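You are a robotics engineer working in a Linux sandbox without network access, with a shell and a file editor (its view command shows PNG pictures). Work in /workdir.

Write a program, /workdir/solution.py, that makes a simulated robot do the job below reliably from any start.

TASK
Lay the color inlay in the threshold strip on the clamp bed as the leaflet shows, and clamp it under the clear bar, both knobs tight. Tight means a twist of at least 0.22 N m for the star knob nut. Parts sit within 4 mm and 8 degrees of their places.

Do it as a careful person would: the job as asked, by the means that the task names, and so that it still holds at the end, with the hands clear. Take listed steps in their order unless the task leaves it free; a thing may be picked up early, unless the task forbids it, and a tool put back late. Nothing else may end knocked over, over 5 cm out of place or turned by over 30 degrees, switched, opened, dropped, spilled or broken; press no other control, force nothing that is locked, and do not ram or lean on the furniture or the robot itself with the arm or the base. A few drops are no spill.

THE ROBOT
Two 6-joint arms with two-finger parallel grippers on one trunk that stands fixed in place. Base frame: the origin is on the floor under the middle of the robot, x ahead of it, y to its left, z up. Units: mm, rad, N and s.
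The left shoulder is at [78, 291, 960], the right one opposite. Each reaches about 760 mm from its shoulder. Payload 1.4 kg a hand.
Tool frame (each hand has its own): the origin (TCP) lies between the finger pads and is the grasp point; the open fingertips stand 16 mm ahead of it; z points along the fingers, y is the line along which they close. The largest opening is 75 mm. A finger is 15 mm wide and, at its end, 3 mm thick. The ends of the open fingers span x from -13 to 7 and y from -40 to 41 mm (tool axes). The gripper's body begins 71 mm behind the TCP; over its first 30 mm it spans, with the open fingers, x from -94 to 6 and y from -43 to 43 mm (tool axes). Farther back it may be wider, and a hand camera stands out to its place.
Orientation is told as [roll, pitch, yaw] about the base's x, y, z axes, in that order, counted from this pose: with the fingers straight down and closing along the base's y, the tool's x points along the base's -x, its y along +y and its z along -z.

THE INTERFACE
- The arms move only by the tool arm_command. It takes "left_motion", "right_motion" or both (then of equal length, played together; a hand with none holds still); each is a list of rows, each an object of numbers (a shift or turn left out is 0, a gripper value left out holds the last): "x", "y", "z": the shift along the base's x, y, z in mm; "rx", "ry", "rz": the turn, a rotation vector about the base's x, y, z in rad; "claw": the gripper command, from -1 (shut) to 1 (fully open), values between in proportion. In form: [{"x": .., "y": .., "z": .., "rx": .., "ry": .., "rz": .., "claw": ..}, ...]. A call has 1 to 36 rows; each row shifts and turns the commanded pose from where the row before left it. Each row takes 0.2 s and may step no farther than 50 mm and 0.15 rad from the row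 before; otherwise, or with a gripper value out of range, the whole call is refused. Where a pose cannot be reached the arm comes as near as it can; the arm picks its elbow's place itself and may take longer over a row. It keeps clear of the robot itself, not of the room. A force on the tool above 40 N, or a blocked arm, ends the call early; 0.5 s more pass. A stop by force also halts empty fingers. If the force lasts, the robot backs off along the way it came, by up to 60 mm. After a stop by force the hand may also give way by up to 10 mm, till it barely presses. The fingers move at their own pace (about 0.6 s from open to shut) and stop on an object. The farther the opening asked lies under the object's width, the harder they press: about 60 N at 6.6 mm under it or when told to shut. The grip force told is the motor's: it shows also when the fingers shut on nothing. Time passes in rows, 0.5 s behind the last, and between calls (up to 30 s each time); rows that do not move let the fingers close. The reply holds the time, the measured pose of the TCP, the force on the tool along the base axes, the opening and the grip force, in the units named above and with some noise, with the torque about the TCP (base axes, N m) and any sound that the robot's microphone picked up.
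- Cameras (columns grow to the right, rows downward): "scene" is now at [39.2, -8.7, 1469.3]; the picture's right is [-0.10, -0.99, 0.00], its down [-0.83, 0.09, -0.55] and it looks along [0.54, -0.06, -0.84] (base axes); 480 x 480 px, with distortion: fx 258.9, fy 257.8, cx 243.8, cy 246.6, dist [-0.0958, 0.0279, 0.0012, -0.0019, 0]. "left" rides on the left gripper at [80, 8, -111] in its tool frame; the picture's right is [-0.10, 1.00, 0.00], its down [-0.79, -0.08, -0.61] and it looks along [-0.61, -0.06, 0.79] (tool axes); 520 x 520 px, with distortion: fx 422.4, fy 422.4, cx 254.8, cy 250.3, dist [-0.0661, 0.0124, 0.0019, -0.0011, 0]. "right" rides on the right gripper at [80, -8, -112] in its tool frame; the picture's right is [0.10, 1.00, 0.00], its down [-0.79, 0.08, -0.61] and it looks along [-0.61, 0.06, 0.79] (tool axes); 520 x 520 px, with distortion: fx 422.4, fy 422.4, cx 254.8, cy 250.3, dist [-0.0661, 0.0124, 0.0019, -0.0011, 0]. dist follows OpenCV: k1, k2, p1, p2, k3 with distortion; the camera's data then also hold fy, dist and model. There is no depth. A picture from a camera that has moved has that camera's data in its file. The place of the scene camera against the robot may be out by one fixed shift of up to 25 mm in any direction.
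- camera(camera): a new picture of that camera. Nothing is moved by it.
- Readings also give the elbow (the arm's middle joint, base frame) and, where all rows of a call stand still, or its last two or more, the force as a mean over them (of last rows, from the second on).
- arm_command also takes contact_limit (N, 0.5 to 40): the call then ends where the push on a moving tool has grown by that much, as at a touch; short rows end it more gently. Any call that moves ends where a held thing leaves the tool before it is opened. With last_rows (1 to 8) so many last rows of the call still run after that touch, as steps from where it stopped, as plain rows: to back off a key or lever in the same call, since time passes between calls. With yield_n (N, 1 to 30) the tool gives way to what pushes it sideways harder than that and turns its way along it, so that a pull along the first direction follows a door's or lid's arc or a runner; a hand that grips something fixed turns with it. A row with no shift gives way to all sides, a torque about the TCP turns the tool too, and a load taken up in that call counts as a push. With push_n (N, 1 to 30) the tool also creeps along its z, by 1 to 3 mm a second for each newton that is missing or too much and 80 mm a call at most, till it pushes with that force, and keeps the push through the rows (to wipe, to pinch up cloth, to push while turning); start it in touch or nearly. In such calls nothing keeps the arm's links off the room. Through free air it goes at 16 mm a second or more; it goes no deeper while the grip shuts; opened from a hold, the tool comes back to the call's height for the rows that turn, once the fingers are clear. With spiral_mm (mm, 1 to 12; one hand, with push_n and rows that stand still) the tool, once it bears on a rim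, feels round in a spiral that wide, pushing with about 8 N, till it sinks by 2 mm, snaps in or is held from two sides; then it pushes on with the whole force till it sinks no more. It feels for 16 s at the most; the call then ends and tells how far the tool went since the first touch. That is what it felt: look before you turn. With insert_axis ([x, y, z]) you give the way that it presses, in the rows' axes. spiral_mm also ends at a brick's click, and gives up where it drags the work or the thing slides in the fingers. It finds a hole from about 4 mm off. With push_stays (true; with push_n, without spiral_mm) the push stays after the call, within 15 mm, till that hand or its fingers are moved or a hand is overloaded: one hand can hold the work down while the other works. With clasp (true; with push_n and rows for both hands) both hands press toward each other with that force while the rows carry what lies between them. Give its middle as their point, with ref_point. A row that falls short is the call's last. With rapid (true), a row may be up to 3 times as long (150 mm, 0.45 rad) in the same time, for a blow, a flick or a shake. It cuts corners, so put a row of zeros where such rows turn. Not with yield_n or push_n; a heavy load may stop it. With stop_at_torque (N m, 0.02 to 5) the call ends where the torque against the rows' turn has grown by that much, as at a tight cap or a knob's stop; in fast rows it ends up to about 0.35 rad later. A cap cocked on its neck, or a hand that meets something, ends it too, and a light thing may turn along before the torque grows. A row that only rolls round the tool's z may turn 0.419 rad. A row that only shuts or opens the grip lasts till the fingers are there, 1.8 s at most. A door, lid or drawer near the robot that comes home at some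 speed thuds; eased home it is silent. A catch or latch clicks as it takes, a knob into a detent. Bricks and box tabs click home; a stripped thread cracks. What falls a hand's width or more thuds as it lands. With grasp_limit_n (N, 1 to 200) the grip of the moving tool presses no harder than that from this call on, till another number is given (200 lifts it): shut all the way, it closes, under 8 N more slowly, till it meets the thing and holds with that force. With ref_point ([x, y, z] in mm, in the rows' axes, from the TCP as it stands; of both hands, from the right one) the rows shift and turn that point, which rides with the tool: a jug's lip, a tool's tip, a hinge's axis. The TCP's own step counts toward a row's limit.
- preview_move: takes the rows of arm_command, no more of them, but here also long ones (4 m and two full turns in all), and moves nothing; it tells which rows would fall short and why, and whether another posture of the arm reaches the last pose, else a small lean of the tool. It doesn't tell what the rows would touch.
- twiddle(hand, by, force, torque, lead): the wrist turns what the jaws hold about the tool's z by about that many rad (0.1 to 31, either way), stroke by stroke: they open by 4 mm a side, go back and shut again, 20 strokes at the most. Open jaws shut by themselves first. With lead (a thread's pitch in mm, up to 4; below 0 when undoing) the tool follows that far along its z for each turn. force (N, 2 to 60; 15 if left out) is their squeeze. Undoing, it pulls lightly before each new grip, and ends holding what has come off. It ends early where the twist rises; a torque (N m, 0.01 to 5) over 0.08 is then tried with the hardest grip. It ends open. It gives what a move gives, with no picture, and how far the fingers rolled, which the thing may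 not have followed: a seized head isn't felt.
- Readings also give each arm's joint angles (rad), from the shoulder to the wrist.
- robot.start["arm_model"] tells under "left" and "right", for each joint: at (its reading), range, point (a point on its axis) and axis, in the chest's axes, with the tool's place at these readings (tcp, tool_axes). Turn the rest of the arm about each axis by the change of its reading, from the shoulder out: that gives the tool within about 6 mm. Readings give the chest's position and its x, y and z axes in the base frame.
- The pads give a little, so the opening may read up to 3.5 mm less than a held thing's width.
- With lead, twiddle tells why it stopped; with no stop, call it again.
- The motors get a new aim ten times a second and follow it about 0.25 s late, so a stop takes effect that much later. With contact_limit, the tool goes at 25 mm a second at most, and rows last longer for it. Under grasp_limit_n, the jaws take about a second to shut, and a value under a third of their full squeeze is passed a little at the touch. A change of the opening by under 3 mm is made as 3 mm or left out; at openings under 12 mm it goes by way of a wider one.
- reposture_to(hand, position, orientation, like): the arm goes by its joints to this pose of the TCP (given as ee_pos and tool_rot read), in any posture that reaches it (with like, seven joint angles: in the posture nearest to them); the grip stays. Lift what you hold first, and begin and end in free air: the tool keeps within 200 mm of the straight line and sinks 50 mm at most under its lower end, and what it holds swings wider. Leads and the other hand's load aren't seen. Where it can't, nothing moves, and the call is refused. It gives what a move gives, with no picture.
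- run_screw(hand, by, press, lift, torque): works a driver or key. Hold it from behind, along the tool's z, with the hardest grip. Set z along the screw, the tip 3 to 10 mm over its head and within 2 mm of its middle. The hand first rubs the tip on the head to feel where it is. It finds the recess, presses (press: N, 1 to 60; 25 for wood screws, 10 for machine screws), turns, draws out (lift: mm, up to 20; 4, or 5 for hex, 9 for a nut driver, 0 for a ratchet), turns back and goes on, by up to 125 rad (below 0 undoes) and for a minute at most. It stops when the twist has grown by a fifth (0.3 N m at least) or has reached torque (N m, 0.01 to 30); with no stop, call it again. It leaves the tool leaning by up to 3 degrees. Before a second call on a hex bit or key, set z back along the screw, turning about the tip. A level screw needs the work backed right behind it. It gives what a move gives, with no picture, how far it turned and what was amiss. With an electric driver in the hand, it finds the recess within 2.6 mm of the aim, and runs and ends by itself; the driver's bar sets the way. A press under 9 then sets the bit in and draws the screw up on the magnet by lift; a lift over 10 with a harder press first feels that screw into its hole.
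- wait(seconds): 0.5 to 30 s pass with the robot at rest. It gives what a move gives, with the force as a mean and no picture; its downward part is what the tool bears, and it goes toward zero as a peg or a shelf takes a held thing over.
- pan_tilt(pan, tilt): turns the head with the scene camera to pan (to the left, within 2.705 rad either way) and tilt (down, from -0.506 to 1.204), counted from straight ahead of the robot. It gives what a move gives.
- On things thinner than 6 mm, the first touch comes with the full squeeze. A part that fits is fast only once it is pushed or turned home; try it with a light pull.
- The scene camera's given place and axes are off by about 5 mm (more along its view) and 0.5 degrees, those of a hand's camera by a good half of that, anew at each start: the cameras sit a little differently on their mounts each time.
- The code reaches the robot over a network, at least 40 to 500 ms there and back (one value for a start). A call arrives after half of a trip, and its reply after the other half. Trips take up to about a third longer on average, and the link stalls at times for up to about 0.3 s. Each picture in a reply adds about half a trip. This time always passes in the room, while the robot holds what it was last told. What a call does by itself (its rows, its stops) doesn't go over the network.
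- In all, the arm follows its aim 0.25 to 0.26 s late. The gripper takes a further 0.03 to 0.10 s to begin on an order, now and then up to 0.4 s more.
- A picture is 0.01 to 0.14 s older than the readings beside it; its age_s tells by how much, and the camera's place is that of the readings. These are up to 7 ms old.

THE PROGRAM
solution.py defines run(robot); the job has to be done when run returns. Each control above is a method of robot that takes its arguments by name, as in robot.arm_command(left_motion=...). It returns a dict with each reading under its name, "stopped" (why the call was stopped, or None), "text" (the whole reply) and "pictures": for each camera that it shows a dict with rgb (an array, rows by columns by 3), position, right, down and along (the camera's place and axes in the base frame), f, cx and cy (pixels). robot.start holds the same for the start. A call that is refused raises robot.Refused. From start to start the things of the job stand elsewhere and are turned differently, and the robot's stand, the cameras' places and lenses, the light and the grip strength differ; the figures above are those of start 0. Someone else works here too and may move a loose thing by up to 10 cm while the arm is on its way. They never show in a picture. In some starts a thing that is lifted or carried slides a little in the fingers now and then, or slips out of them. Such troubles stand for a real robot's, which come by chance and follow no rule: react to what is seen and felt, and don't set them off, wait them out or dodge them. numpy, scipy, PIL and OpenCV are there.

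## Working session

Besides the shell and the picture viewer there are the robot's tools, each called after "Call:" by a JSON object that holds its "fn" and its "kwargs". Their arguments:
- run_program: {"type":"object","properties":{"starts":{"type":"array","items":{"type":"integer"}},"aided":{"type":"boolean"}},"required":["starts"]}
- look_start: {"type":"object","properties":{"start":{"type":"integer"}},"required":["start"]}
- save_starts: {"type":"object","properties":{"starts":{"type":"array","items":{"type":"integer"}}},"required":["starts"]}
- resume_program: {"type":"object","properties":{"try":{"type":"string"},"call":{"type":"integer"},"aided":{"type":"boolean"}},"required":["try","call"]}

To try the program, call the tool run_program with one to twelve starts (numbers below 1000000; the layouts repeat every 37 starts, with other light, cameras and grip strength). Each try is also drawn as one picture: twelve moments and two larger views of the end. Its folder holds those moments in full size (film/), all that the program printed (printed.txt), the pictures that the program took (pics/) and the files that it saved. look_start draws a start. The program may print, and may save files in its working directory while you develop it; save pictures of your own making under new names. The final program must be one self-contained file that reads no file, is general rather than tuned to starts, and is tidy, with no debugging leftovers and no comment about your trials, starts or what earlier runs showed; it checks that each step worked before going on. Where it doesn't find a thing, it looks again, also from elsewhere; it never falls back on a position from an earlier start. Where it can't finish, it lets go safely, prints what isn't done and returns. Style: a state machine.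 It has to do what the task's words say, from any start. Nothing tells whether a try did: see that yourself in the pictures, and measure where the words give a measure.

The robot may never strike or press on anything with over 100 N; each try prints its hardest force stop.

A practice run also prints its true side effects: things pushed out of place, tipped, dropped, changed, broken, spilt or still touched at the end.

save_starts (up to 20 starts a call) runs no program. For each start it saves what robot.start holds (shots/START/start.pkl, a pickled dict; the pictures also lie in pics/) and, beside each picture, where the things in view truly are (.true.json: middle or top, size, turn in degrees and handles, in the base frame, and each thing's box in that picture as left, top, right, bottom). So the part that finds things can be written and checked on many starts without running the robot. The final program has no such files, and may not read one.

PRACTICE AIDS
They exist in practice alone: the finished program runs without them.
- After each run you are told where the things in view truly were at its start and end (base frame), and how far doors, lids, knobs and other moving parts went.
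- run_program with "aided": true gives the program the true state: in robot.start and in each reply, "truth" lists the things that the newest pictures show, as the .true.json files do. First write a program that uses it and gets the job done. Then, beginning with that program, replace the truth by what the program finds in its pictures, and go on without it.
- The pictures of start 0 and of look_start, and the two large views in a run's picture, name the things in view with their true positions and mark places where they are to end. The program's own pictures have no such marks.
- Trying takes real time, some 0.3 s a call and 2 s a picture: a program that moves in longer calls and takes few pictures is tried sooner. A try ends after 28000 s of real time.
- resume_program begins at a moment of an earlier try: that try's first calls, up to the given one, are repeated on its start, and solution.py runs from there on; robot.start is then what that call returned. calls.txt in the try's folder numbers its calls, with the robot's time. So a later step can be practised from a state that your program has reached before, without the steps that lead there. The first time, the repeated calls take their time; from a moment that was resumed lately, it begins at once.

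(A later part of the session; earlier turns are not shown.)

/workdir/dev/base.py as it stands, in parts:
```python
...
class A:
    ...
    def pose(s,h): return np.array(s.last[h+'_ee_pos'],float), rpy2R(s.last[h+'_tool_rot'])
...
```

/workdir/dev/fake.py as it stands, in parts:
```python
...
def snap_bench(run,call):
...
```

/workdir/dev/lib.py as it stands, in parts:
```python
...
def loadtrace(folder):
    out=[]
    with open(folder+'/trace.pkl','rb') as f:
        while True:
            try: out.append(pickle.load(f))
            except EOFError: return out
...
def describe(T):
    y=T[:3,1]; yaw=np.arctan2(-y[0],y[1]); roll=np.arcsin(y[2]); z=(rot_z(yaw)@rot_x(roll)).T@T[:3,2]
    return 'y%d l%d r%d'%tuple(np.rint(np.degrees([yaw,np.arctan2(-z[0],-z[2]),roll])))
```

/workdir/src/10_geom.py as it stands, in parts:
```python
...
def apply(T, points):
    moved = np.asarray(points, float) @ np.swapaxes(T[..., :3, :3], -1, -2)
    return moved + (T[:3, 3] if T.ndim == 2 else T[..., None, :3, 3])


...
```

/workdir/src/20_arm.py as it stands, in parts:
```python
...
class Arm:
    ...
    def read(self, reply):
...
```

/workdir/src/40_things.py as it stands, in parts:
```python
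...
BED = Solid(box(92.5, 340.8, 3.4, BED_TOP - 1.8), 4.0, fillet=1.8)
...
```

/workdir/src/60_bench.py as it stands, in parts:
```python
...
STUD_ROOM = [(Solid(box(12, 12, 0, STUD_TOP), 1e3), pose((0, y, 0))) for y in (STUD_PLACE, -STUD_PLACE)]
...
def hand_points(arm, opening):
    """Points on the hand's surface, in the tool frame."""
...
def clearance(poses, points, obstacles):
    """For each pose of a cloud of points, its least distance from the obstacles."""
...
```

```bash
cd /workdir; cut -c1-150 runs/054_start30/dbg.txt; cat > /tmp/u3.py <<'E'
exec(open('dev/fake.py').read())
run,src,c0=sys.argv[1],sys.argv[2],int(sys.argv[3])
b=snap_bench(src,c0)
inl=[(s,t.T) for t in b.things if t.laid for s in t.kind.solids]
for d in loadtrace('runs/'+run):
    if d['tool'][2,3]<100 and d['tool'][0,3]>60:
        arm=b.arms[d['name']=='right']; P=hand_points(arm,d['opening']); T=d['tool']
        each=clearance(pose(apply(T,P)),np.zeros((1,3)),inl)
        print('  ',d['call'],d['name'],describe(T),T[:3,3],'inlay %.1f'%each.min(),P[each.argmin()],'bed %.1f'%clearance(T[None],P,[(BED,np.eye(4))])[0],'stud %.1f'%clearance(T[None],P,STUD_ROOM)[0],d['F'])
E
python3 /tmp/u3.py 054_start30 053_start30 596
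```

```text
STATE CHOOSE ('bar', 0) call 598 t=0 cpu=1 rss=104
STATE FIND ('bar', 0) call 598 t=0 cpu=1 rss=104
STATE FETCH ('bar', 0) call 598 t=0 cpu=1 rss=104
clasp 6.78 [-124.2    0.     6. ] 21.92 ['y0 l0 r-63', 'y180 l0 r50']
tow 14.13 left y-105 l0 r55 [167.3 133.1  16.6] y-105 l0 r35 [103.5 132.   27.9]
look 0 left (1.0, 15) at [142.1 199.8  73.1] moved [0. 0. 0. 0. 0. 0.]
look 1 right (1.0, 43) at [ 103.5 -162.1   87.1] moved [ 1.2  0.5  1.5 -0.  -0.3  0.1]
  way 1 0.5 35 0.0 [174.   11.7 -12. ] 0.0
  way 2 0.98 82 0.56 [166.9   9.7  -5.4] 10.45
  way 3 0.45 38 0.17 [166.2   9.2  -5.5] 22.39
     move [-1.3  0.6  0.1 -0.   0.2 -0.2] sag [ 2.8  3.7 -3.2 -2.6  4.8  6.1] [1.4 7.1 2.1 4.7 3.7 1.8]
     press [ 0.1  0.2  1.1 -0.  -0.3  0.1]
     move [ 0.  -0.3  1.1  0.2 -0.2 -0.1] sag [-0.8 -2.6 -3.8  6.6 -1.2 -4.9] [1.4 7.1 1.5 2.1 3.  3.4]
     press [-0.1 -0.5  0.6  0.1 -0.1  0.1]
look 2 left (1.0, 16) at [185.4 192.2   4.6] moved [0. 0. 0. 0. 0. 0.]
look 3 right (1.0, 6) at [ 141.4 -172.1   14. ] moved [0. 0. 0. 0. 0. 0.]
  way 1 0.51 39 0.04 [172.1  10.2 -12. ] 0.01
  way 2 0.97 89 0.46 [167.1  10.   -6. ] 10.38
  way 3 0.38 35 0.33 [165.5   9.3  -5.1] 21.72
  clasp [-0.6 -6.9  4.6 -1.1 -0.3 -1.1] [-1.1  3.6  1.7  1.   0.5  1. ]
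  clasp [ -6.4  -6.8 -11.3  -0.5   1.6  -0.8] [ -5.7   3.8 -11.5   0.4   1.8   0.9]
  clasp [ -5.4  -6.  -12.6  -0.6   1.7  -0.9] [ -5.    4.9 -11.5  -0.2   1.9   1. ]
  clasp [-2.3 -4.8 -4.3 -0.4  0.7 -1.2] [-2.8  2.7 -4.8  0.2  1.1  0.6]
  clasp [ 0.2 -3.1  0.3 -0.5 -0.1 -0.6] [-2.2  1.9 -2.1  0.3  0.8  0.5]
  clasp [-0.6 -3.1  1.6 -0.4  0.2 -0.6] [-2.7  1.6  0.9  0.3  0.7  0.5]
  clasp [ 1.1  5.2  2.4 -0.4 -0.5 -0.3] [ 0.8 -7.   1.1  0.   0.   0.3]
     move [ 1.6  0.1  1.5 -0.2 -0.4  0.1] sag [ 1.6  4.8 -2.6  3.6  5.8  5.4] [1.4 7.1 2.1 4.7 3.7 1.8]
     move [ 2.6 -1.   1.   0.2 -0.6 -0.1] sag [ 0.8 -3.2 -3.7 17.6  2.3 -2.3] [1.4 7.2 1.5 2.4 3.1 3.4]
STATE FIND ('bar', 0) call 624 t=1318 cpu=5 rss=172
look 4 right (0.78, 221) at [-232.6   -7.9  250.2] moved [ 0.1 -0.2 -0.2 -0.1 -0.   0.1]
slab bar 1.06 1.57 [-123.   -3.]
  way 0 1.0 254 0.11 [-122.8   -0.7   -0.1] 0.02
STATE FETCH ('bar', 0) call 627 t=1330 cpu=5 rss=185
STATE INSPECT ('bar', 0) call 627 t=1330 cpu=5 rss=185
look 5 left (0.98, 276) at [-38.2  64.2 130.6] moved [-0.2 -0.5  0.2  0.   0.  -0.1]
  inlay 0.88 566 [-0.2  0.2  0.4  0.  -0.1 -0.2]
  lies 1.0 41 ratio 0.77 slide 0.27
  lies 0.98 41 ratio 0.78 slide -0.15
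  lies 0.95 40 ratio 0.8 slide -0.51
  lies 0.93 39 ratio 0.98 slide -0.33
  lies 0.9 38 ratio 0.73 slide 1.86
look 6 right (0.95, 262) at [-31.6 -62.4 133.7] moved [-0.1 -0.2  0.1 -0.  -0.   0. ]
  inlay 0.93 602 [ 0.2  0.1 -0.   0.  -0.1 -0.2]
  lies 1.0 41 ratio 0.9 slide 0.98
  lies 1.0 42 ratio 0.74 slide 0.64
  lies 0.9 38 ratio 0.93 slide 0.41
  lies 0.9 38 ratio 0.75 slide 1.41
  lies 0.98 41 ratio 0.74 slide 2.66
STATE CHOOSE ('bar', 0) call 633 t=1353 cpu=8 rss=185
STATE FIND ('bar', 0) call 633 t=1353 cpu=8 rss=185
STATE FETCH ('bar', 0) call 633 t=1353 cpu=8 rss=185
STATE TAKE ('bar', 0) call 633 t=1353 cpu=10 rss=185
   599 left y84 l2 r-53 [142.1 200.   73.4] inlay 60.0 [-6.5 37.4 17. ] bed 31.8 stud 47.3 [-1.6 -0.2 -0.1]
   600 right y-96 l-1 r40 [ 102.2 -162.6   85.1] inlay 34.1 [  6.  -50.5 -25. ] bed 29.7 stud 22.2 [-4.  -0.1  0. ]
   601 right y-96 l-1 r40 [ 102.2 -162.6   85.5] inlay 34.1 [  6.  -50.5 -25. ] bed 30.0 stud 22.4 [-2.2  0.   1. ]
   604 left y84 l2 r-53 [142.8 199.4  73.8] inlay 60.0 [-6.5  0.  17. ] bed 60.0 stud 47.1 [ 1.  -0.5  0.1]
   605 left y84 l2 r-53 [142.8 199.3  74. ] inlay 60.0 [-6.5  0.  17. ] bed 60.0 stud 47.0 [ 0.9 -0.9  1. ]
   606 left y85 l2 r-52 [166.7 194.1  17.2] inlay 33.3 [  94.1   22.9 -104.3] bed 27.0 stud 30.1 [-2.8  0.5  1.3]
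   607 left y85 l2 r-52 [185.4 192.2   4.6] inlay 31.9 [ 110.6   24.5 -125.7] bed 32.0 stud 43.2 [-2.   0.4  0.4]
   608 right y-96 l-1 r41 [ 104.5 -163.1   86.7] inlay 60.0 [-6.5  0.  17. ] bed 59.1 stud 48.2 [0.8 0.2 1. ]
   609 right y-96 l-1 r41 [ 104.4 -163.    86.7] inlay 60.0 [-6.5  0.  17. ] bed 59.1 stud 48.2 [0.  0.4 0.7]
   610 right y-96 l-1 r40 [ 128.4 -170.3   32.5] inlay 27.5 [  6. -43. -71.] bed 34.4 stud 30.0 [-4.  -0.2  0.7]
   611 right y-95 l-1 r40 [ 142.2 -171.7   15. ] inlay 28.6 [  7. -43. -95.] bed 22.1 stud 35.7 [-1.6 -1.2 -0.4]
   614 left y85 l4 r-53 [184.9 176.4   7.8] inlay 34.7 [  94.8   23.  -121.5] bed 35.4 stud 40.9 [-0.7  7.7  0. ]
   614 right y-96 l0 r39 [ 141.4 -158.3   15.2] inlay 29.8 [  7. -43. -95.] bed 23.1 stud 33.7 [-1.4 -7.4  0.5]
   615 left y85 l3 r-51 [179.1 176.5  16.9] inlay 39.8 [ 110.6   24.5 -125.7] bed 30.4 stud 37.8 [ 0.4  6.3 -1.3]
   615 right y-95 l-1 r38 [ 136.9 -158.1   27. ] inlay 31.6 [ -5.1 -43.  -71. ] bed 34.6 stud 34.8 [-0.3 -6.9 -0.3]
   616 left y84 l1 r-51 [180.  177.   92.3] inlay 60.0 [-6.5  0.  17. ] bed 60.0 stud 60.0 [ 0.4  6.6 -1.7]
   616 right y-95 l-1 r38 [ 137.4 -157.4   96.7] inlay 60.0 [-6.5  0.  17. ] bed 60.0 stud 60.0 [-0.2 -5.7 -1.7]
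```

```bash
cd /workdir && sed -n '715,740p;878,1005p' runs/053_start66/dbg.txt | cut -c1-130
```

```text
plan blue piece left 4.62 y-135 l36 r0 [-120.1   91.4   23.4] 41.6
     move [ 1.1 -2.9  0.3  0.1 -0.3 -0.1] sag [  1.9   7.6 -10.2  -4.6   4.4  -1.7] [1.4 7.3 4.  2.5 1.7 2.8]
     move [-1.2 -0.1  0.5  0.2 -0.1 -0.2] sag [  1.1   9.1 -12.9  -3.5   2.5  -1.3] [1.6 7.4 3.6 2.5 2.3 2.8]
     press [-0.2 -0.8  0.7  0.  -0.3 -0.2]
  at grip [-0.7 -0.8  0.4  0.1 -0.2 -0.1]
  closed 29.5 [-1.9  0.   0.3  0.1 -0.2 -0.4]
     move [ 0.3 -0.9  1.2 -0.1 -0.1 -0. ] sag [  0.4  10.2 -15.7  -4.    2.1  -1.5] [1.5 7.1 3.4 2.4 2.3 2.8]
look 115 left (0.92, 73) at [-121.8   90.3   54.6] moved [-0.3 -0.  -0.4  0.   0.1 -0.1]
  held 1.0 19 moved [-0.5  0.3 -0.2 -0.3  0.   0.9] opening 29.5
  laying cost 4.6
STATE LAY ('blue piece', 0) call 599 t=1283 cpu=82 rss=227
  gap 5.75 1.5 9.67 [-104.1    0.7   12.5]
     move [-0.4 -1.4  2.6 -0.2 -0.6 -0.3] sag [ -1.5  31.  -50.   25.   -5.   -0.3] [1.6 7.4 3.9 1.5 2.3 2.8]
look 116 left (0.97, 116) at [ 1.2  1.7 75.3] moved [-0.2 -0.2  1.  -0.  -0.1 -0. ]
  inlay 0.87 174 [-0.5 -0.2  0.1 -0.   0.  -0. ]
  held 1.0 19 moved [ 0.3 -0.  -0.2  0.4  0.  -0.9] opening 29.5
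     move [-2.1  0.  -2.5  0.   0.3  0.1] sag [ -1.9  32.9 -50.   30.1  -4.2  -1.4] [1.6 7.4 4.  2.3 2.4 3.2]
     move [-3.3  1.1 -4.5  0.2  0.5  0.2] sag [ -1.8  36.2 -50.   37.4  -5.   -3.1] [1.6 7.5 4.4 3.3 2.2 3.6]
     move [-5.9  1.7 -7.   0.4  1.2 -0.1] sag [ -1.7  37.1 -50.   38.8  -5.4  -2.4] [1.6 7.5 4.8 3.4 2.3 3.4]
     move [-4.4  1.4 -6.1  0.4  1.5  0. ] sag [ -1.5  34.3 -50.   32.8  -5.3  -2.5] [1.6 7.4 4.9 2.9 2.3 3.4]
SETBACK something is in the way of the left hand
STATE RECOVER ('blue piece', 0) call 608 t=1312 cpu=83 rss=227
     press [-4.7  1.   1.9  0.  -0.1  0. ]
stage 4.88 y-135 l36 r0 [-121.2   93.2   23.5] 0.0
look 117 left (0.87, 67) at [-124.4   96.2   51.3] moved [-0.2 -0.1 -0.4  0.   0.  -0. ]
     move [ 1.5 -0.8 -0.2  0.2 -0.1  0.1] sag [ -1.9  11.9 -18.6  -2.8   5.6  -0.3] [1.6 7.4 3.4 3.  2.3 3.4]
     move [-2.2  0.9 -0.6  0.   0.3  0. ] sag [ -0.9  36.1 -50.   35.5  -2.4   0.2] [1.3 9.2 2.8 1.9 2.6 1.6]
STATE CHECK ('blue piece', 1) call 732 t=1572 cpu=95 rss=227
look 137 left (0.95, 145) at [-3.6 -7.4 93.8] moved [ 0.7  0.5 -0.5  0.   0.1  0.1]
  inlay 0.88 307 [-0.9 -0.1  0.3 -0.   0.   0.1]
  lies 0.97 33 ratio 0.44 slide 4.61
STATE CHOOSE ('blue piece', 1) call 733 t=1572 cpu=96 rss=227
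STATE ADJUST ('blue piece', 1) call 733 t=1572 cpu=96 rss=227
plan blue piece left 10.16 y90 l36 r0 [-0.9 -8.6 54.4] 41.6
look 138 left (0.97, 146) at [-4.4 -5.7 99.4] moved [ 1.1  1.1 -0.4  0.1  0.1  0.2]
plan blue piece left 10.1 y90 l36 r0 [-0.9 -8.6 54.4] 41.6
     move [-5.2  3.4 -7.8  0.4  1.2 -0. ] sag [  0.7  45.2 -50.   43.8  -0.9   4.2] [1.6 9.4 1.2 1.5 2.9 2.2]
     move [ -5.5   2.8 -11.1   0.4   1.5   0. ] sag [  1.   43.8 -50.   48.   -0.6   5. ] [1.6 9.2 1.2 1.5 2.9 2.2]
     move [-5.7  2.2 -8.8  0.7  1.4  0.5] sag [  0.8  48.4 -50.   56.4  -3.1   1.5] [1.6 8.1 1.2 3.5 2.9 2. ]
     move [ -6.2   2.1 -11.3   0.6   1.8   0.2] sag [  1.   46.6 -50.   58.   -4.    0.7] [1.6 7.7 1.2 3.7 3.1 2.3]
     move [-6.1  2.  -7.2  0.6  1.9  0.2] sag [  1.2  46.1 -50.   53.9  -4.4  -0.6] [1.5 7.8 1.2 3.3 3.2 2.5]
SETBACK something is in the way of the left hand
STATE RECOVER ('blue piece', 1) call 740 t=1584 cpu=97 rss=227
     move [-3.4  0.7  5.5 -0.1 -0.5 -0. ] sag [  1.3  43.7 -50.   36.5  -3.6   1.4] [1.5 7.7 1.6 3.3 3.2 2.5]
STATE CHOOSE ('blue piece', 1) call 747 t=1594 cpu=97 rss=227
STATE ADJUST ('blue piece', 1) call 747 t=1594 cpu=97 rss=227
plan blue piece left 12.11 y90 l36 r0 [-0.9 -8.6 54.4] 41.6
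look 139 left (0.94, 148) at [ -5.7  -7.8 102.8] moved [ 0.4  0.2 -0.7  0.1  0.1  0.1]
plan blue piece left 12.13 y90 l36 r0 [-0.9 -8.6 54.4] 41.6
     move [-5.6  0.6 -8.6  0.1  1.4 -0.1] sag [  0.4  41.6 -50.   42.7  -0.3   2. ] [1.5 7.5 1.2 2.5 2.7 2.6]
     move [-6.6  0.5 -9.1  0.5  1.4  0. ] sag [ -1.1  44.3 -50.   49.3  -1.4   0.1] [1.6 7.7 1.2 1.5 2.4 2.4]
     move [ -6.3   1.1 -10.4   0.4   1.3   0. ] sag [ -0.9  46.4 -50.   58.9  -1.5  -0.6] [1.5 7.8 1.2 4.  2.4 2.6]
     move [ -6.6   1.4 -10.1   0.4   1.5   0.1] sag [ -0.8  48.3 -50.   65.8  -1.2  -1.8] [1.5 7.9 1.2 5.2 2.4 2.8]
     move [ -6.8   1.4 -10.6   0.3   1.6   0.1] sag [ -0.5  49.5 -50.   71.9  -0.4  -2.8] [1.5 8.  1.2 6.  2.5 3. ]
SETBACK something is in the way of the left hand
STATE RECOVER ('blue piece', 1) call 754 t=1606 cpu=99 rss=227
     move [-5.5  1.3  0.7  0.1  0.1 -0. ] sag [  0.5  36.5 -50.   35.3  -2.7  -1.3] [1.5 7.8 1.2 6.  2.5 3. ]
STATE CHOOSE ('blue piece', 1) call 761 t=1615 cpu=99 rss=227
STATE ADJUST ('blue piece', 1) call 761 t=1615 cpu=99 rss=227
plan blue piece left 14.13 y90 l36 r0 [-0.9 -8.6 54.4] 41.6
look 140 left (0.92, 145) at [ -4.4  -7.9 105.5] moved [ 0.6  0.4 -0.5  0.1  0.1  0.1]
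plan blue piece left 14.16 y90 l36 r0 [-0.9 -8.6 54.4] 41.6
     move [-4.5  1.3 -9.3  0.3  1.2 -0.3] sag [  1.   36.9 -50.   37.7  -1.    2.1] [1.6 8.2 3.4 6.3 2.3 2.6]
     move [-3.   0.9 -2.9  0.3  0.6  0.1] sag [  0.4  39.9 -50.   40.2  -2.    1.4] [1.5 7.5 1.9 5.9 2.2 2.4]
     move [-6.1  1.2 -8.2  0.3  1.8 -0. ] sag [  0.   37.8 -50.   37.7  -0.8   1.4] [1.5 7.1 1.2 5.3 1.8 2.4]
     move [-2.9  0.5 -5.   0.4  0.8 -0.1] sag [ -0.8  35.8 -50.   35.9  -1.5   1.7] [1.5 7.6 1.2 5.7 1.6 2.4]
     move [-3.8  0.5 -5.9  0.1  0.8  0.1] sag [ -0.9  37.4 -50.   40.8  -1.    0.6] [1.5 7.3 1.2 5.  1.5 2.3]
SETBACK something is in the way of the left hand
STATE RECOVER ('blue piece', 1) call 768 t=1627 cpu=100 rss=227
     move [-4.1  1.1  0.8  0.1  0.2 -0. ] sag [ -0.7  27.8 -50.   22.4  -2.5   2.7] [1.5 7.2 1.5 5.  1.5 2.3]
STATE CHOOSE ('blue piece', 1) call 775 t=1637 cpu=100 rss=227
STATE ADJUST ('blue piece', 1) call 775 t=1637 cpu=100 rss=227
plan blue piece left 15.23 y-68 l-36 r0 [-3.7 -3.1 52.4] 43.79
look 141 left (0.99, 271) at [ -5.8   0.3 104.3] moved [ 0.3  0.1  1.5 -0.  -0.1  0.1]
plan blue piece left 15.24 y-68 l-36 r0 [-3.7 -3.1 52.4] 43.79
     move [-2.   1.4 -3.8  0.4  0.5 -0.3] sag [ -0.1  26.9 -50.   28.1   1.    0.5] [1.5 7.2 1.3 4.9 1.5 2.3]
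     move [-0.8  0.5 -1.9  0.   0.3 -0.2] sag [  0.8  24.9 -49.   26.    2.9   1.9] [1.4 7.2 1.3 5.  1.5 2.7]
     press [ 0.1 -0.4  1.2 -0.   0.1 -0.2]
     press [ 0.5 -0.3  0.6  0.1 -0.   0.2]
  at grip [-0.2  0.4  0.   0.2  0.1  0.2]
  closed 31.2 [ 0.6 -1.3  3.7 -0.1  0.   0. ]
     press [-0.   1.   0.3  0.2  0.2 -0.1]
     press [-0.3  0.6  1.3  0.1  0.   0.1]
     move [-1.   0.4  0.6  0.1  0.3 -0. ] sag [  1.5  24.5 -45.4  19.3   1.7   3.7] [1.2 7.2 1.2 4.1 1.5 2.6]
look 142 left (0.98, 263) at [-4.4 -5.1 97.8] moved [0.4 0.3 0.8 0.  0.1 0.1]
  inlay 0.7 226 [-0.5  0.1  0.3 -0.  -0.   0.1]
  lies 0.94 32 ratio 0.59 slide 4.04
STATE CHOOSE ('blue piece', 1) call 793 t=1675 cpu=102 rss=227
STATE ADJUST ('blue piece', 1) call 793 t=1675 cpu=102 rss=227
plan blue piece right 15.91 y68 l-36 r0 [ -3.2 -17.2  52.4] 52.78
look 143 right (0.94, 269) at [  0.3 -20.8 100.3] moved [ 0.3 -0.3 -0.1 -0.   0.  -0.1]
plan blue piece right 15.94 y68 l-36 r0 [ -3.2 -17.2  52.4] 52.78
     move [ 0.6 -0.1 -1.8 -0.1  0.2 -0. ] sag [ -3.2 -12.    9.6   2.1 -10.2  -5.8] [2.2 9.4 2.5 2.7 2.5 1.9]
     move [ 1.3  0.2  4.7  0.  -0.1 -0. ] sag [ -2.8 -12.6  19.5  -6.8 -10.2  -5.5] [2.2 9.5 3.5 2.9 2.5 2. ]
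     move [-0.4 -0.1 -1.2 -0.  -0.  -0.1] sag [ -3.3 -11.   15.5  -3.4 -10.8  -6.5] [2.2 9.3 3.2 2.8 2.4 1.7]
     press [-0.5 -0.3 -1.  -0.1  0.4  0.2]
  at grip [ 0.2 -0.   0.4 -0.1  0.3  0.1]
  closed 33.1 [-0.2 -0.8 -1.6 -0.2  0.2  0.1]
     press [-0.   1.4  2.4  0.2 -0.2  0.7]
     press [-0.   0.8  1.6  0.3 -0.3  0.6]
     press [ 0.   0.7  1.6  0.3 -0.2  0.5]
     move [ 0.4  0.5  1.8  0.  -0.   0.1] sag [ -3.  -13.7  25.1  -9.9  -9.3  -5.2] [2.1 9.4 2.  1.9 2.3 1.6]
look 144 right (0.94, 266) at [ -2.3 -18.4  95. ] moved [ 1.2 -1.  -0.   0.   0.  -0.1]
  inlay 0.76 269 [ 0.  -0.6  0.4  0.1 -0.  -0.2]
  lies 0.71 24 ratio 0.61 slide 4.03
STATE CHOOSE ('blue piece', 1) call 812 t=1714 cpu=104 rss=227
STATE ADJUST ('blue piece', 1) call 812 t=1714 cpu=104 rss=227
plan blue piece left 17.95 y90 l36 r0 [-0.  -9.7 54.5] 41.6
look 145 left (0.94, 146) at [ -0.3  -5.1 105.5] moved [ 1.   0.7 -1.5  0.1  0.1  0.1]
plan blue piece left 17.0 y90 l36 r0 [-0.  -9.7 54.5] 41.6
     move [ -7.    1.6 -10.8   0.2   1.6  -0.1] sag [  0.4  47.7 -50.   46.4  -6.1  -0.9] [0.9 8.4 1.2 3.  1.8 2.8]
     move [-7.1  1.4 -7.   0.   1.5 -0.2] sag [  0.7  50.  -50.   53.   -2.8   0.8] [0.9 8.4 1.2 3.2 2.8 2.8]
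     move [-7.3  0.7 -6.8 -0.3  1.9 -0.3] sag [  0.9  49.  -50.   50.7   2.6   2.3] [0.9 8.4 1.2 2.4 4.  2.9]
     move [-7.   1.1 -6.6  0.2  1.7 -0. ] sag [  0.4  50.  -50.   52.2   4.3   1.6] [0.9 7.2 1.2 2.  4.2 2.8]
     move [-7.4  1.2 -7.1  0.1  1.5 -0.2] sag [  0.5  50.  -50.   55.9   6.6   3.6] [0.9 7.9 1.2 3.1 4.4 2.1]
SETBACK something is in the way of the left hand
STATE RECOVER ('blue piece', 1) call 820 t=1735 cpu=106 rss=227
     move [-4.6  1.2  0.6  0.1  0.2  0.1] sag [  0.9  33.2 -50.   30.9   2.9  -0.4] [0.9 7.7 1.6 3.1 4.4 2.1]
STATE CHOOSE ('blue piece', 1) call 827 t=1745 cpu=106 rss=227
STATE ADJUST ('blue piece', 1) call 827 t=1745 cpu=106 rss=227
plan blue piece right 18.58 y68 l-36 r0 [ -2.8 -18.   52.5] 52.79
look 146 right (0.94, 262) at [  0.1 -18.   98.1] moved [ 0.2 -0.1  0.1 -0.   0.  -0. ]
plan blue piece right 18.6 y68 l-36 r0 [ -2.8 -18.   52.5] 52.79
     move [-0.5 -0.8 -2.6 -0.1  0.3 -0.1] sag [ -3.9 -15.5  10.7   4.5  -9.   -7.5] [2.2 8.7 1.3 2.3 2.6 1.5]
     move [-0.9 -0.9  0.3 -0.3  0.3 -0.2] sag [ -4.4 -16.7  12.3  -0.1 -10.9  -8.5] [2.1 8.8 1.4 2.4 2.2 1.6]
     press [ 1.4  0.5  4.8  0.1 -0.4  0. ]
     press [ 1.   0.1  3.4  0.1 -0.3  0. ]
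     press [ 1.   0.6  2.1  0.2 -0.2  0.1]
  at grip [ 1.   0.6  1.1  0.2 -0.2  0.1]
  closed 32.2 [ 0.5  0.6  0.4  0.2 -0.2  0.1]
     press [-0.   1.   3.2  0.2 -0.2  0.4]
   STOPPED stopped in row 3 (right hand): the held thing left the tool; the commanded pose is now the measured one
SETBACK a move was stopped in row 3 (right hand): the held thing left the tool; the commanded pose is now the measured one
STATE RECOVER ('blue piece', 1) call 840 t=1775 cpu=107 rss=227
     move [-0.5 -0.5  5.4  0.3 -0.6  0.3] sag [ -1.4   5.2 -12.2  12.8  -5.9  -1. ] [2.1 8.7 1.5 2.5 2.2 1.6]
STATE CHOOSE ('blue piece', 1) call 847 t=1785 cpu=107 rss=227
STATE ADJUST ('blue piece', 1) call 847 t=1785 cpu=107 rss=227
plan blue piece left 18.95 y-68 l-36 r0 [-2.8 -4.2 52.5] 43.8
look 147 left (0.98, 269) at [ -2.6   2.4 103.4] moved [ 0.5  0.1  0.5 -0.  -0.   0.1]
plan blue piece left 18.93 y-68 l-36 r0 [-2.8 -4.2 52.5] 43.8
     move [-2.2  0.9 -1.8  0.2 -0.  -0.1] sag [  4.3  23.5 -42.9  20.3   8.9   9.6] [0.9 8.1 1.2 2.4 3.8 2.2]
     move [ 0.1 -0.8 -2.3  0.2  0.3 -0.2] sag [  3.7  17.2 -33.5  13.7   8.7  10.7] [1.1 7.9 1.2 2.6 3.9 2.4]
     press [ 2.1 -1.9  5.8 -0.3 -0.5  0.1]
     press [ 0.3 -1.1  0.4 -0.2 -0.2  0.1]
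  at grip [ 0.4 -1.6  0.5 -0.1 -0.3  0.1]
  closed 31.7 [ 0.3 -3.2  2.2 -0.7 -0.2 -0.1]
     press [-0.1  1.2  0.1  0.3  0.1 -0.1]
     press [0.3 0.7 1.3 0.2 0.  0.1]
     press [0.5 0.3 1.2 0.2 0.2 0. ]
     move [ 0.1 -0.  -1.2  0.  -0.1  0.1] sag [  3.5  18.3 -38.8  19.1   4.5   9. ] [1.1 7.7 1.4 3.3 3.5 2.5]
look 148 left (0.99, 263) at [ 0.3 -9.4 95.3] moved [ 0.7  0.5 -0.4  0.   0.1  0.1]
  inlay 0.76 237 [ 0.4  0.2  0.3 -0.  -0.  -0. ]
  lies 1.0 34 ratio 0.36 slide 2.17
STATE CHOOSE ('blue piece', 1) call 866 t=1822 cpu=110 rss=227
```

```bash
cd /workdir && sed -n '895,1025p' runs/053_start73/dbg.txt | grep -vE "^     (move|press)|^    perch" | cut -c1-130 | head -120; grep -n "found knob" runs/053_start73/dbg.txt; echo; sed -n '835,900p' runs/053_start36/dbg.txt | cut -c1-120
```

```text
  ends [ 150.7    0.8    0.2 -149.3    1.1   -0. ]
STATE CHECK ('bar', 0) call 647 t=1450 cpu=109 rss=552
look 134 right (0.95, 143) at [ -32.8 -155.1  124.5] moved [-1.  -0.2  0.2 -0.   0.  -0. ]
look 135 left (0.96, 238) at [-16.4 167.4 123.9] moved [ 1.   0.1  0.   0.1 -0.1  0. ]
  bar 0.64 172 [-0.3  0.9 -0.8 -0.8  0.8  0.4]
STATE CHOOSE ('bar', 0) call 653 t=1467 cpu=111 rss=552
STATE FIND ('knob', 0) call 653 t=1467 cpu=111 rss=552
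look 136 right (0.95, 224) at [-261.4  -10.5  234.4] moved [-0.6  0.2 -0.2 -0.1  0.   0. ]
look 137 right (0.96, 174) at [-86.9  -6.4 192.4] moved [-0.4  0.4  0.1 -0.  -0.   0.1]
look 138 right (1.0, 216) at [-176.9 -197.3  247.8] moved [ 0.3 -0.3  0.5 -0.1 -0.1 -0. ]
look 139 left (1.0, 200) at [-160.   194.1  245.7] moved [-0.4  0.1  0.2  0.1  0.1 -0. ]
look 140 right (0.98, 133) at [ -68.3 -271.9  213.7] moved [ 0.6  0.3 -0.2  0.1 -0.1  0. ]
look 141 left (1.0, 153) at [-70.3 308.6 230.8] moved [-0.3 -0.5 -0.2 -0.1  0.  -0. ]
look 142 right (1.0, 145) at [-160.7 -311.6  234.5] moved [ 0.2 -0.4 -0.1 -0.  -0.  -0. ]
look 143 right (1.0, 202) at [-288.7 -262.8  249.5] moved [-0.1 -0.   0.3  0.   0.  -0. ]
look 144 left (0.96, 185) at [-243.8  268.   255.6] moved [ 0.7  0.  -0.3  0.  -0.   0. ]
look 145 left (1.0, 91) at [ 13.  186.6 189.6] moved [-0.2 -0.3  0.2 -0.  -0.1 -0. ]
look 146 right (1.0, 71) at [  13.9 -131.1  192.9] moved [-0.3  0.1 -0.1  0.   0.   0. ]
look 147 left (0.98, 158) at [-203.5  395.9  245.3] moved [ 0.4 -0.5 -0.6 -0.  -0.   0.1]
look 148 right (0.91, 125) at [-239.3 -467.5  249.7] moved [ 0.3  0.8 -0.4  0.  -0.  -0. ]
look 149 left (0.99, 70) at [-121.2  488.6  246.9] moved [ 0.4  0.3  0.2 -0.  -0.1  0. ]
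look 150 left (1.0, 51) at [-14.3 419.5 185.4] moved [ 0.1  0.2  0.1 -0.  -0.   0.1]
look 151 right (1.0, 36) at [  -7.3 -439.2  190.6] moved [0.2 1.  0.  0.1 0.  0.1]
look 152 right (1.0, 61) at [ -94.7 -489.4  211.1] moved [ 0.1 -0.3  0.1  0.  -0.  -0. ]
look 153 left (0.92, 104) at [-268.5  488.6  257.8] moved [ 0.7  3.6  1.5 -0.3  0.1  0.1]
look 154 right (0.97, 234) at [-144.6  -51.8  166.2] moved [-0.5 -0.7  1.2 -0.1 -0.   0.1]
look 155 left (0.96, 221) at [-131.8  149.   164.2] moved [-0.1 -0.1  0.1  0.1 -0.  -0.1]
look 156 right (1.0, 164) at [ 16.1 -82.2 131.1] moved [-0.5 -0.6  0.2 -0.1  0.  -0.1]
look 157 right (0.98, 173) at [-132.1 -168.8  165.1] moved [ 0.4  0.3 -0.   0.  -0.1 -0. ]
look 158 right (0.96, 270) at [  22.7 -247.9  131. ] moved [-0.2  0.2  0.1  0.   0.  -0. ]
look 159 left (0.98, 261) at [ 36.9 224.  131.1] moved [ 0.2  0.2 -0.   0.1 -0.1  0.1]
look 160 left (0.94, 204) at [  1.1 301.2 152.9] moved [-0.4 -0.9 -0.3 -0.   0.1  0.1]
look 161 right (0.97, 167) at [ -37.8 -344.9  153.9] moved [-1.  -0.3  0.4  0.1  0.1 -0. ]
look 162 left (1.0, 102) at [-150.8  262.8  165.6] moved [-0.4  0.1  0.4  0.   0.   0. ]
look 163 left (0.94, 134) at [-66.9 330.1 164.7] moved [ 0.5 -1.   0.1 -0.1 -0.1 -0. ]
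look 164 right (0.99, 88) at [-195.2 -263.7  168.8] moved [ 0.5 -0.2 -0.1 -0.  -0.1 -0. ]
look 165 left (1.0, 99) at [ 96.4 155.4  98.9] moved [-0.2  0.   0.5 -0.1 -0.1  0. ]
look 166 right (0.96, 150) at [ -87.1 -423.6  166.3] moved [-0.6  0.7  0.7  0.1  0.1  0. ]
look 167 left (0.84, 135) at [ -4.5 390.3 151.3] moved [-0.6  1.6 -0.1  0.1  0.1  0.1]
look 168 right (1.0, 78) at [ 106.3 -132.1   96.5] moved [ 1.2 -0.6 -0.6 -0.   0.  -0.1]
look 169 right (0.97, 94) at [  39.9 -365.2  128.3] moved [ 0.2 -0.6 -0.   0.1  0.  -0.2]
look 170 left (0.78, 107) at [-116.7  412.5  165.1] moved [ 0.5 -1.2  0.  -0.1 -0.1 -0.1]
look 171 right (1.0, 72) at [ -22.6 -460.4  142.1] moved [0.  1.8 0.1 0.2 0.1 0. ]
look 172 left (1.0, 116) at [-35.5 481.  152.4] moved [ 0.1  1.   0.1  0.1 -0.   0.1]
look 173 right (0.99, 100) at [-220.6 -364.2  171.3] moved [-0.2 -0.4  0.2 -0.   0.  -0. ]
look 174 right (1.0, 38) at [  97.4 -231.7  109.6] moved [-0.7 -0.  -0.8  0.   0.1 -0. ]
look 175 left (1.0, 65) at [105.2 386.3  97.8] moved [-0.4  0.4 -0.4 -0.1  0.1  0.1]
look 176 right (0.99, 102) at [-136.8 -518.4  166.2] moved [-0.7 -0.5  0.4  0.   0.  -0. ]
look 177 left (1.0, 37) at [-187.9  479.6  164.6] moved [-0.5 -1.1  0.1 -0.1  0.1 -0.1]
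look 178 left (0.98, 93) at [-96.3 504.7 165. ] moved [ 0.8 -0.8 -0.1 -0.  -0.1  0. ]
look 179 right (0.97, 32) at [  53.4 -498.5  112. ] moved [ 0.4  1.   0.4  0.1 -0.   0. ]
look 180 right (1.0, 46) at [-217.6 -510.   167.6] moved [ 0.7  0.1  0.2  0.  -0.1 -0. ]
look 181 right (0.98, 163) at [-110.    -2.6  137.4] moved [-1.5  0.5  0.8 -0.   0.1  0.1]
look 182 left (0.97, 123) at [-110.7  107.5  129.3] moved [ 0.4  0.4  0.2  0.  -0.1 -0. ]
look 183 right (1.0, 64) at [ 15.6 -19.1 108.9] moved [-0.  0.  0. -0.  0.  0.]
look 184 right (0.99, 114) at [-113.2 -141.6  130.4] moved [ 1.1  0.2  0.   0.  -0.2  0. ]
look 185 right (0.99, 78) at [  13.5 -122.8  107.1] moved [-0.4 -1.5 -0.4  0.   0.1 -0.1]
look 186 right (0.98, 87) at [-161.1  -84.6  129.9] moved [ 0.6  0.4 -0.5 -0.  -0.1  0.1]
look 187 left (1.0, 63) at [-148.6   99.   119.3] moved [ 1.   0.3 -0.3 -0.  -0.1  0. ]
look 188 left (0.93, 107) at [-31.3 218.2 127.3] moved [ 0.3  0.2  0.4 -0.1  0.   0.1]
look 189 left (0.98, 94) at [-118.2  222.5  123.3] moved [ 0.5  0.5 -0.2  0.  -0.1  0. ]
look 190 left (0.96, 77) at [ 58.1 265.  120.7] moved [-0.3  0.8  0.2  0.   0.1  0. ]
look 191 right (0.98, 82) at [ -56.8 -254.6  130.5] moved [0.  0.5 0.3 0.  0.  0.1]
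look 192 left (1.0, 47) at [ 75.1 101.6  96.6] moved [ 1.1  0.4  1.2 -0.1 -0.2  0.1]
look 193 right (1.0, 83) at [-135.7 -260.5  135.2] moved [ 0.8 -0.5 -0.2 -0.  -0.1 -0.1]
look 194 left (1.0, 62) at [-36.7 329.6 129.5] moved [ 0.9  0.5  0.6  0.  -0.2  0. ]
look 195 right (1.0, 50) at [  49.3 -224.7  107.8] moved [-0.2 -0.3 -0.2  0.1  0.  -0.1]
look 196 left (0.99, 83) at [-171.3  158.1  118.6] moved [ 0.7  0.3 -0.  -0.  -0.1 -0. ]
look 197 right (1.0, 40) at [ 93.  -97.2  84.3] moved [ 0.1 -0.1  0.   0.  -0.  -0. ]
look 198 left (1.0, 54) at [-150.7  302.1  128.8] moved [ 0.2 -0.2 -0.  -0.  -0.  -0. ]
look 199 left (1.0, 57) at [ 63.3 276.5 105.6] moved [-0.2  0.3 -0.2 -0.1  0.1  0.1]
look 200 right (1.0, 47) at [ -65.3 -369.9  130. ] moved [-0.1  0.4 -0.1  0.   0.   0. ]
look 201 right (0.89, 65) at [-204.9 -244.7  131.9] moved [ 0.6 -0.4  0.1 -0.  -0.1 -0. ]
look 202 left (1.0, 49) at [-49.7 416.6 129.6] moved [-0.   0.5  0.   0.  -0.   0.1]
look 203 left (1.0, 46) at [73.1 60.3 99.4] moved [ 1.   0.2  1.4  0.  -0.2  0. ]
look 204 right (1.0, 41) at [  22.4 -372.9  117.2] moved [ 0.2  1.  -0.   0.   0.   0.1]
look 205 left (1.0, 27) at [129.3 128.   81.3] moved [ 0.1  0.2 -0.  -0.  -0.   0.1]
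look 206 right (1.0, 34) at [-162.5 -395.5  135.4] moved [ 1.2 -0.4  0.1 -0.1 -0.2 -0. ]
look 207 left (1.0, 33) at [-177.4  400.1  128.2] moved [ 1.1 -0.2  0.1  0.  -0.1  0. ]
look 208 right (1.0, 31) at [ 111.7 -245.8   81.4] moved [ 0.1  0.2 -0.2  0.1 -0.  -0. ]
look 209 left (1.0, 39) at [126.5 241.3  82.8] moved [ 0.7  0.3  0.8 -0.1 -0.1  0.1]
look 210 right (1.0, 34) at [ -79.5 -456.7  131. ] moved [0.2 1.5 0.  0.1 0.  0.1]
look 211 left (1.0, 30) at [ 91.6 364.9  93.8] moved [ 0.1 -0.7 -0.1 -0.1 -0.  -0. ]
look 212 left (1.0, 39) at [-189.5  469.3  128.6] moved [ 1.1  0.4  0.1  0.1 -0.1  0.1]
look 213 right (1.0, 14) at [ 102.2 -396.    84. ] moved [0. 0. 0. 0. 0. 0.]
look 214 right (0.97, 32) at [-188.6 -480.7  130.4] moved [ 0.8 -0.4  0.  -0.1 -0.1 -0. ]
SETBACK a knob cannot be found
STATE RECOVER ('knob', 0) call 864 t=2029 cpu=148 rss=552
STATE CHOOSE ('knob', 0) call 866 t=2032 cpu=148 rss=552
STATE FIND ('knob', 0) call 866 t=2032 cpu=148 rss=552
look 215 right (0.98, 220) at [-259.5  -10.5  230.7] moved [-0.3 -0.  -0.  -0.1 -0.  -0. ]
look 216 right (0.95, 176) at [-86.3  -7.3 192.4] moved [-0.3  0.6  0.1  0.  -0.   0. ]
look 217 right (1.0, 214) at [-176.4 -197.8  249.1] moved [ 0.3 -0.1  0.  -0.   0.  -0. ]
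look 218 left (1.0, 204) at [-160.7  194.8  245.8] moved [-0.3 -0.2 -0.1  0.   0.  -0.1]
look 219 right (0.95, 128) at [ -69.2 -274.3  214.9] moved [ 0.3 -0.1 -0.4  0.  -0.  -0. ]
look 220 left (1.0, 155) at [-71.3 305.1 231.7] moved [-0.3 -0.3  0.  -0.1 -0.  -0. ]
look 221 right (1.0, 146) at [-161.8 -313.3  234.6] moved [ 0.1 -0.3 -0.3 -0.   0.  -0. ]
look 222 right (1.0, 204) at [-290.  -263.8  250.8] moved [-0.3  0.   0.2  0.   0.1 -0. ]
look 223 left (0.95, 181) at [-248.4  267.   255. ] moved [ 0.3 -0.  -0.3  0.  -0.  -0. ]
look 224 left (1.0, 95) at [ 11.1 186.9 189. ] moved [-0.6 -0.3 -0.1 -0.   0.  -0. ]
look 225 right (1.0, 70) at [  13.4 -138.5  193.4] moved [-0.1  0.1  0.1  0.  -0.  -0. ]
look 226 left (0.96, 155) at [-204.1  396.3  244.4] moved [-0.  -0.4 -0.6 -0.   0.   0. ]
look 227 left (1.0, 72) at [-120.6  482.6  247.1] moved [ 0.1 -0.3 -0.  -0.  -0.  -0.1]
look 228 left (1.0, 51) at [-15.7 423.3 186. ] moved [-0.1  0.3 -0.1 -0.   0.   0.1]
look 229 right (1.0, 35) at [  -6.  -439.1  193.5] moved [0.1 0.7 0.  0.1 0.  0.1]
look 230 right (0.92, 123) at [-259.7 -488.   248.6] moved [ 0.5  0.3 -0.3 -0.  -0.  -0. ]
look 231 right (0.97, 59) at [-102.  -492.9  216.1] moved [-0.1 -0.2 -0.   0.   0.  -0. ]
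look 232 left (0.93, 104) at [-270.4  488.4  257. ] moved [-0.2  2.9  1.  -0.2  0.1  0.1]
  found knob 7.72 [-198.3  366.6    5.3] 96.14 89.99
STATE TAKE ('knob', 0) call 911 t=2134 cpu=156 rss=552
plan knob left 8.74 y6 l-24 r30 [-204.8  357.    20.7] 46.58
look 233 left (0.91, 73) at [-203.5  331.9   58.5] moved [-0.3  0.2 -0.3  0.   0.2 -0. ]
  found knob 7.99 [-198.   365.2    5.3] 94.67 90.0
  refit 0.82 32 [ 0.5 -1.1 -0.1  0.  -0.   0.6] [(0.79, 31)]
plan knob left 9.3 y5 l-24 r30 [-204.7  354.8   22.1] 46.58
  at grip [ 2.3  0.2  1.4  0.  -0.3 -0. ]
  closed 34.2 [ 3.2  0.1  1.5  0.1 -0.6 -0.1]
look 234 left (0.87, 58) at [-197.6  353.7   56.3] moved [-0.3  0.3 -0.4 -0.   0.1  0. ]
  held 0.87 26 moved [-1.6  0.7  0.6  0.1 -1.2 -1.2] opening 34.2
  laying cost inf
27:  found knob 15.86 [ 116.2 -278.5   11.5] 66.92 0.0
1004:  found knob 7.72 [-198.3  366.6    5.3] 96.14 89.99
1008:  found knob 7.99 [-198.   365.2    5.3] 94.67 90.0
1027:  found knob 16.64 [-127.9   44.    11.5] 30.76 0.01
1033:  found knob 15.87 [-128.4   44.    11.4] 30.02 0.01
1065:  found knob 15.89 [ 116.3 -278.4   11.5] 8.52 0.02

look 134 left (0.96, 50) at [-206.   395.7   61. ] moved [ 0.4 -1.   0.4  0.  -0.  -0.3]
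  found knob 9.14 [-209.1  373.     5.3] -82.77 90.0
  refit 0.72 21 [ 0.6 -0.7 -0.  -0.   0.   0.2] [(0.9, 28)]
plan knob left 4.73 y7 l30 r-30 [-206.4  382.3   20.7] 46.58
     move [ 0.7  0.4  2.  -0.  -0.3  0.1] sag [ 4.2 -2.5  7.  -2.8 -2.4  0.4] [1.7 7.3 3.3 3.7 3.7 2.5]
     move [ 0.2  1.9  1.3 -0.  -0.3  0.2] sag [ 5.2 -0.7  7.2 -3.2 -2.3  1.8] [1.9 7.4 3.3 3.7 3.7 2.6]
     move [-0.6  1.3 -0.1 -0.1  0.2  0.1] sag [ 6.2 -2.1  8.7 -4.6 -2.9  2.2] [2.  7.3 3.1 3.8 3.5 2.7]
     press [-1.1 -0.7  2.1 -0.1  0.6  0.2]
     press [-0.7 -0.4  2.  -0.2  0.4  0.1]
     press [-1.  -0.4  1.8 -0.2  0.5  0.1]
  at grip [-1.  -0.4  0.8 -0.2  0.5  0.1]
  closed 34.6 [-2.6 -1.1 -0.6 -0.5  0.9  0.2]
     move [-0.   0.5 -1.4  0.2 -0.4 -0.1] sag [ 6.8  0.   4.4  2.1 -2.4  2.6] [1.9 6.9 2.9 4.9 3.5 2.7]
look 135 left (0.88, 36) at [-209.2  382.    48.6] moved [ 0.1 -0.2  0.   0.  -0.  -0.2]
  held 0.65 11 moved [0.6 0.7 0.1 0.9 2.8 0.5] opening 34.6
  laying cost 4.16
STATE LAY ('knob', 0) call 689 t=1634 cpu=104 rss=235
     move [-0.3 -1.2  1.3 -0.2 -0.4  0. ] sag [ 5.   0.3 -8.9 11.6  4.1  4.2] [1.9 6.9 2.8 4.7 3.8 2.7]
look 136 left (0.78, 87) at [-13.6 141.7  84. ] moved [ 1.1  0.3  1.2 -0.4 -0.  -0.6]
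  held 0.81 13 moved [-0.  -0.4 -0.3 -0.   1.3 -0.4] opening 34.6
     move [-1.5  0.7 -0.8  0.2  0.3  0.2] sag [ 4.6  0.3 -9.1  7.3  2.9  2.7] [1.9 6.9 2.8 4.8 3.7 3.1]
     move [ 0.4 -1.2  0.2 -0.1 -0.  -0.4] sag [ 5.   0.7 -9.8 10.3  5.5  5.3] [1.7 6.8 3.  4.7 2.8 2.6]
     move [-0.5  0.3  0.3  0.2  0.1  0.1] sag [ 4.8  0.8 -9.4  8.6  4.3  4.6] [1.8 6.8 2.8 4.1 2.5 2.4]
     press [-3.2  1.6 -5.1  0.5  1.3 -0.2]
     press [ 6.5 -2.3 16.8 -1.8 -1.3 -0.3]
     move [ 0.7  0.8  0.8 -0.1 -0.  -0.1] sag [  7.9   3.7 -11.4  12.2   8.7   8.6] [1.8 6.8 2.8 4.1 2.5 2.4]
look 137 left (0.78, 95) at [-13.  143.6  81.3] moved [ 0.9 -0.1  0.  -0.2  0.  -0.1]
  held 0.87 13 moved [ 0.1 -0.3 -0.1 -0.   0.1 -0.3] opening 34.6
     move [ 0.  -0.4 -0.8  0.3  0.1 -0.1] sag [  7.    1.7 -10.   12.3   7.2  10.8] [1.8 6.5 2.9 4.1 2.6 2. ]
     press [-3.2  0.9 -5.2  0.4  1.  -0.2]
     press [ 5.3 -2.9 16.9 -1.4 -0.7 -0.1]
     move [-1.5 -0.1 -0.8 -0.1  0.  -0. ] sag [  4.2   3.7 -16.4  14.    9.2   7.4] [1.8 6.5 2.9 4.1 2.6 2. ]
look 138 left (0.79, 97) at [-13.2 143.   80.8] moved [ 0.9 -0.1  0.5 -0.1 -0.  -0. ]
  held 0.87 13 moved [ 0.  -0.2 -0.1 -0.  -0.1 -0. ] opening 34.6
     move [ 0.5 -0.3  0.2  0.2  0.   0. ] sag [  4.8   2.2 -13.3  11.9   7.7   8. ] [1.7 6.5 2.9 4.5 2.6 2. ]
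     press [-2.4  0.6 -4.9  0.1  0.8  0. ]
     press [ 4.8 -3.2 12.8 -1.4 -0.8 -0.2]
     move [ 1.5  0.4  0.3  0.  -0.1  0.4] sag [ 6.2 -2.4 -3.5  6.6  3.4  3.5] [1.7 6.5 3.  4.5 2.6 1.9]
look 139 left (0.77, 96) at [-15.9 143.4  80.6] moved [ 0.3 -0.2 -0.6 -0.1  0.1 -0.1]
  held 0.87 13 moved [ 0.1 -0.2 -0.  -0.   0.  -0. ] opening 34.6
     move [-0.7  0.8  0.9 -0.   0.1  0.1] sag [ 6.2 -0.1 -4.5  2.8  3.6  1.9] [1.7 7.1 3.  4.7 2.6 2.2]
     move [-0.1  0.3  1.2 -0.2 -0.1 -0. ] sag [ 6.2  1.9 -6.2  3.9  4.1  2.1] [1.7 7.5 3.6 4.6 2.6 2.2]
     move [-0.2  0.3 -1.8  0.1  0.1 -0. ] sag [ 6.   0.4 -6.6  5.2  4.   2.8] [1.7 7.3 3.7 5.1 2.6 2.2]
     move [-1.1  0.7 -1.4  0.1  0.5 -0.1] sag [ 6.5  0.4 -6.5  2.4  5.5  2.7] [1.6 7.3 3.7 4.5 2.6 2.2]
     press [-3.5  1.6 -5.9  0.3  0.9 -0.4]
     press [ 5.2 -3.  11.6 -1.6 -1.3 -0.2]
     move [ 0.7 -0.8  0.9 -0.2 -0.2 -0.1] sag [ 9.6  0.5 -6.5  5.7  8.3  3.5] [1.6 7.3 3.7 4.4 2.6 2.2]
look 140 left (0.79, 93) at [-14.1 144.3  82.7] moved [ 0.  -1.   0.2 -0.1 -0.1 -0.1]
  held 0.87 13 moved [-0.1 -0.1 -0.1 -0.  -0.6  0.1] opening 34.6
     move [-0.7 -1.3  1.1  0.3 -0.1 -0.2] sag [ 7.7  1.7 -7.9  8.   6.3  6.5] [1.6 7.3 3.7 4.8 2.6 2.8]
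     move [-0.5  0.  -0.6  0.   0.1  0. ] sag [ 7.8  1.4 -8.2  7.7  5.9  5.8] [1.6 7.3 3.7 4.8 2.6 2.7]
     press [-4.1  1.  -5.2  0.5  1.2 -0.2]
     press [ 5.4 -3.2 14.8 -1.7 -1.  -0.4]
     move [-0.6 -0.7 -0.2  0.3  0.1 -0. ] sag [ 5.2 -0.8 -4.8  2.4  2.6  6.3] [1.6 7.3 3.7 4.8 2.6 2.7]
look 141 left (0.78, 96) at [-14.6 141.2  81.2] moved [ 0.5  0.1  0.2 -0.1 -0.1 -0. ]
  held 0.87 13 moved [ 0.1 -0.1 -0.1  0.1 -0.2  0.1] opening 34.6
     move [-0.  -0.7  0.1 -0.3 -0.  -0.2] sag [ 6.6  0.5 -6.   3.7  5.6  5.5] [1.2 7.3 3.4 4.6 1.9 2.7]
     move [-0.  -0.3 -0.3  0.1  0.2 -0.1] sag [ 6.5 -0.2 -4.9  2.3  5.8  6.4] [1.2 7.3 3.2 4.3 1.9 2.4]
     press [-3.7  0.7 -5.4  0.1  1.2 -0.1]
     press [ 5.1 -3.9 12.3 -1.7 -1.  -0.2]
SETBACK the knob does not take its thread
STATE RECOVER ('knob', 0) call 740 t=1801 cpu=106 rss=235
     press [ 0.1 -0.6 -0.7 -0.1  0.1 -0.1]
stage 6.43 y-75 l-42 r0 [-126.1  -75.    20.7] 20.66
look 142 left (0.96, 154) at [-126.2  -73.6   48. ] moved [-0.2  0.1 -0.   0.1  0.1  0. ]
     move [-0.2  0.6 -1.1  0.1 -0.2  0.1] sag [ 5.4  0.6 -9.8  1.2  2.6 -1.2] [1.2 7.3 2.4 3.7 1.9 2.4]
```

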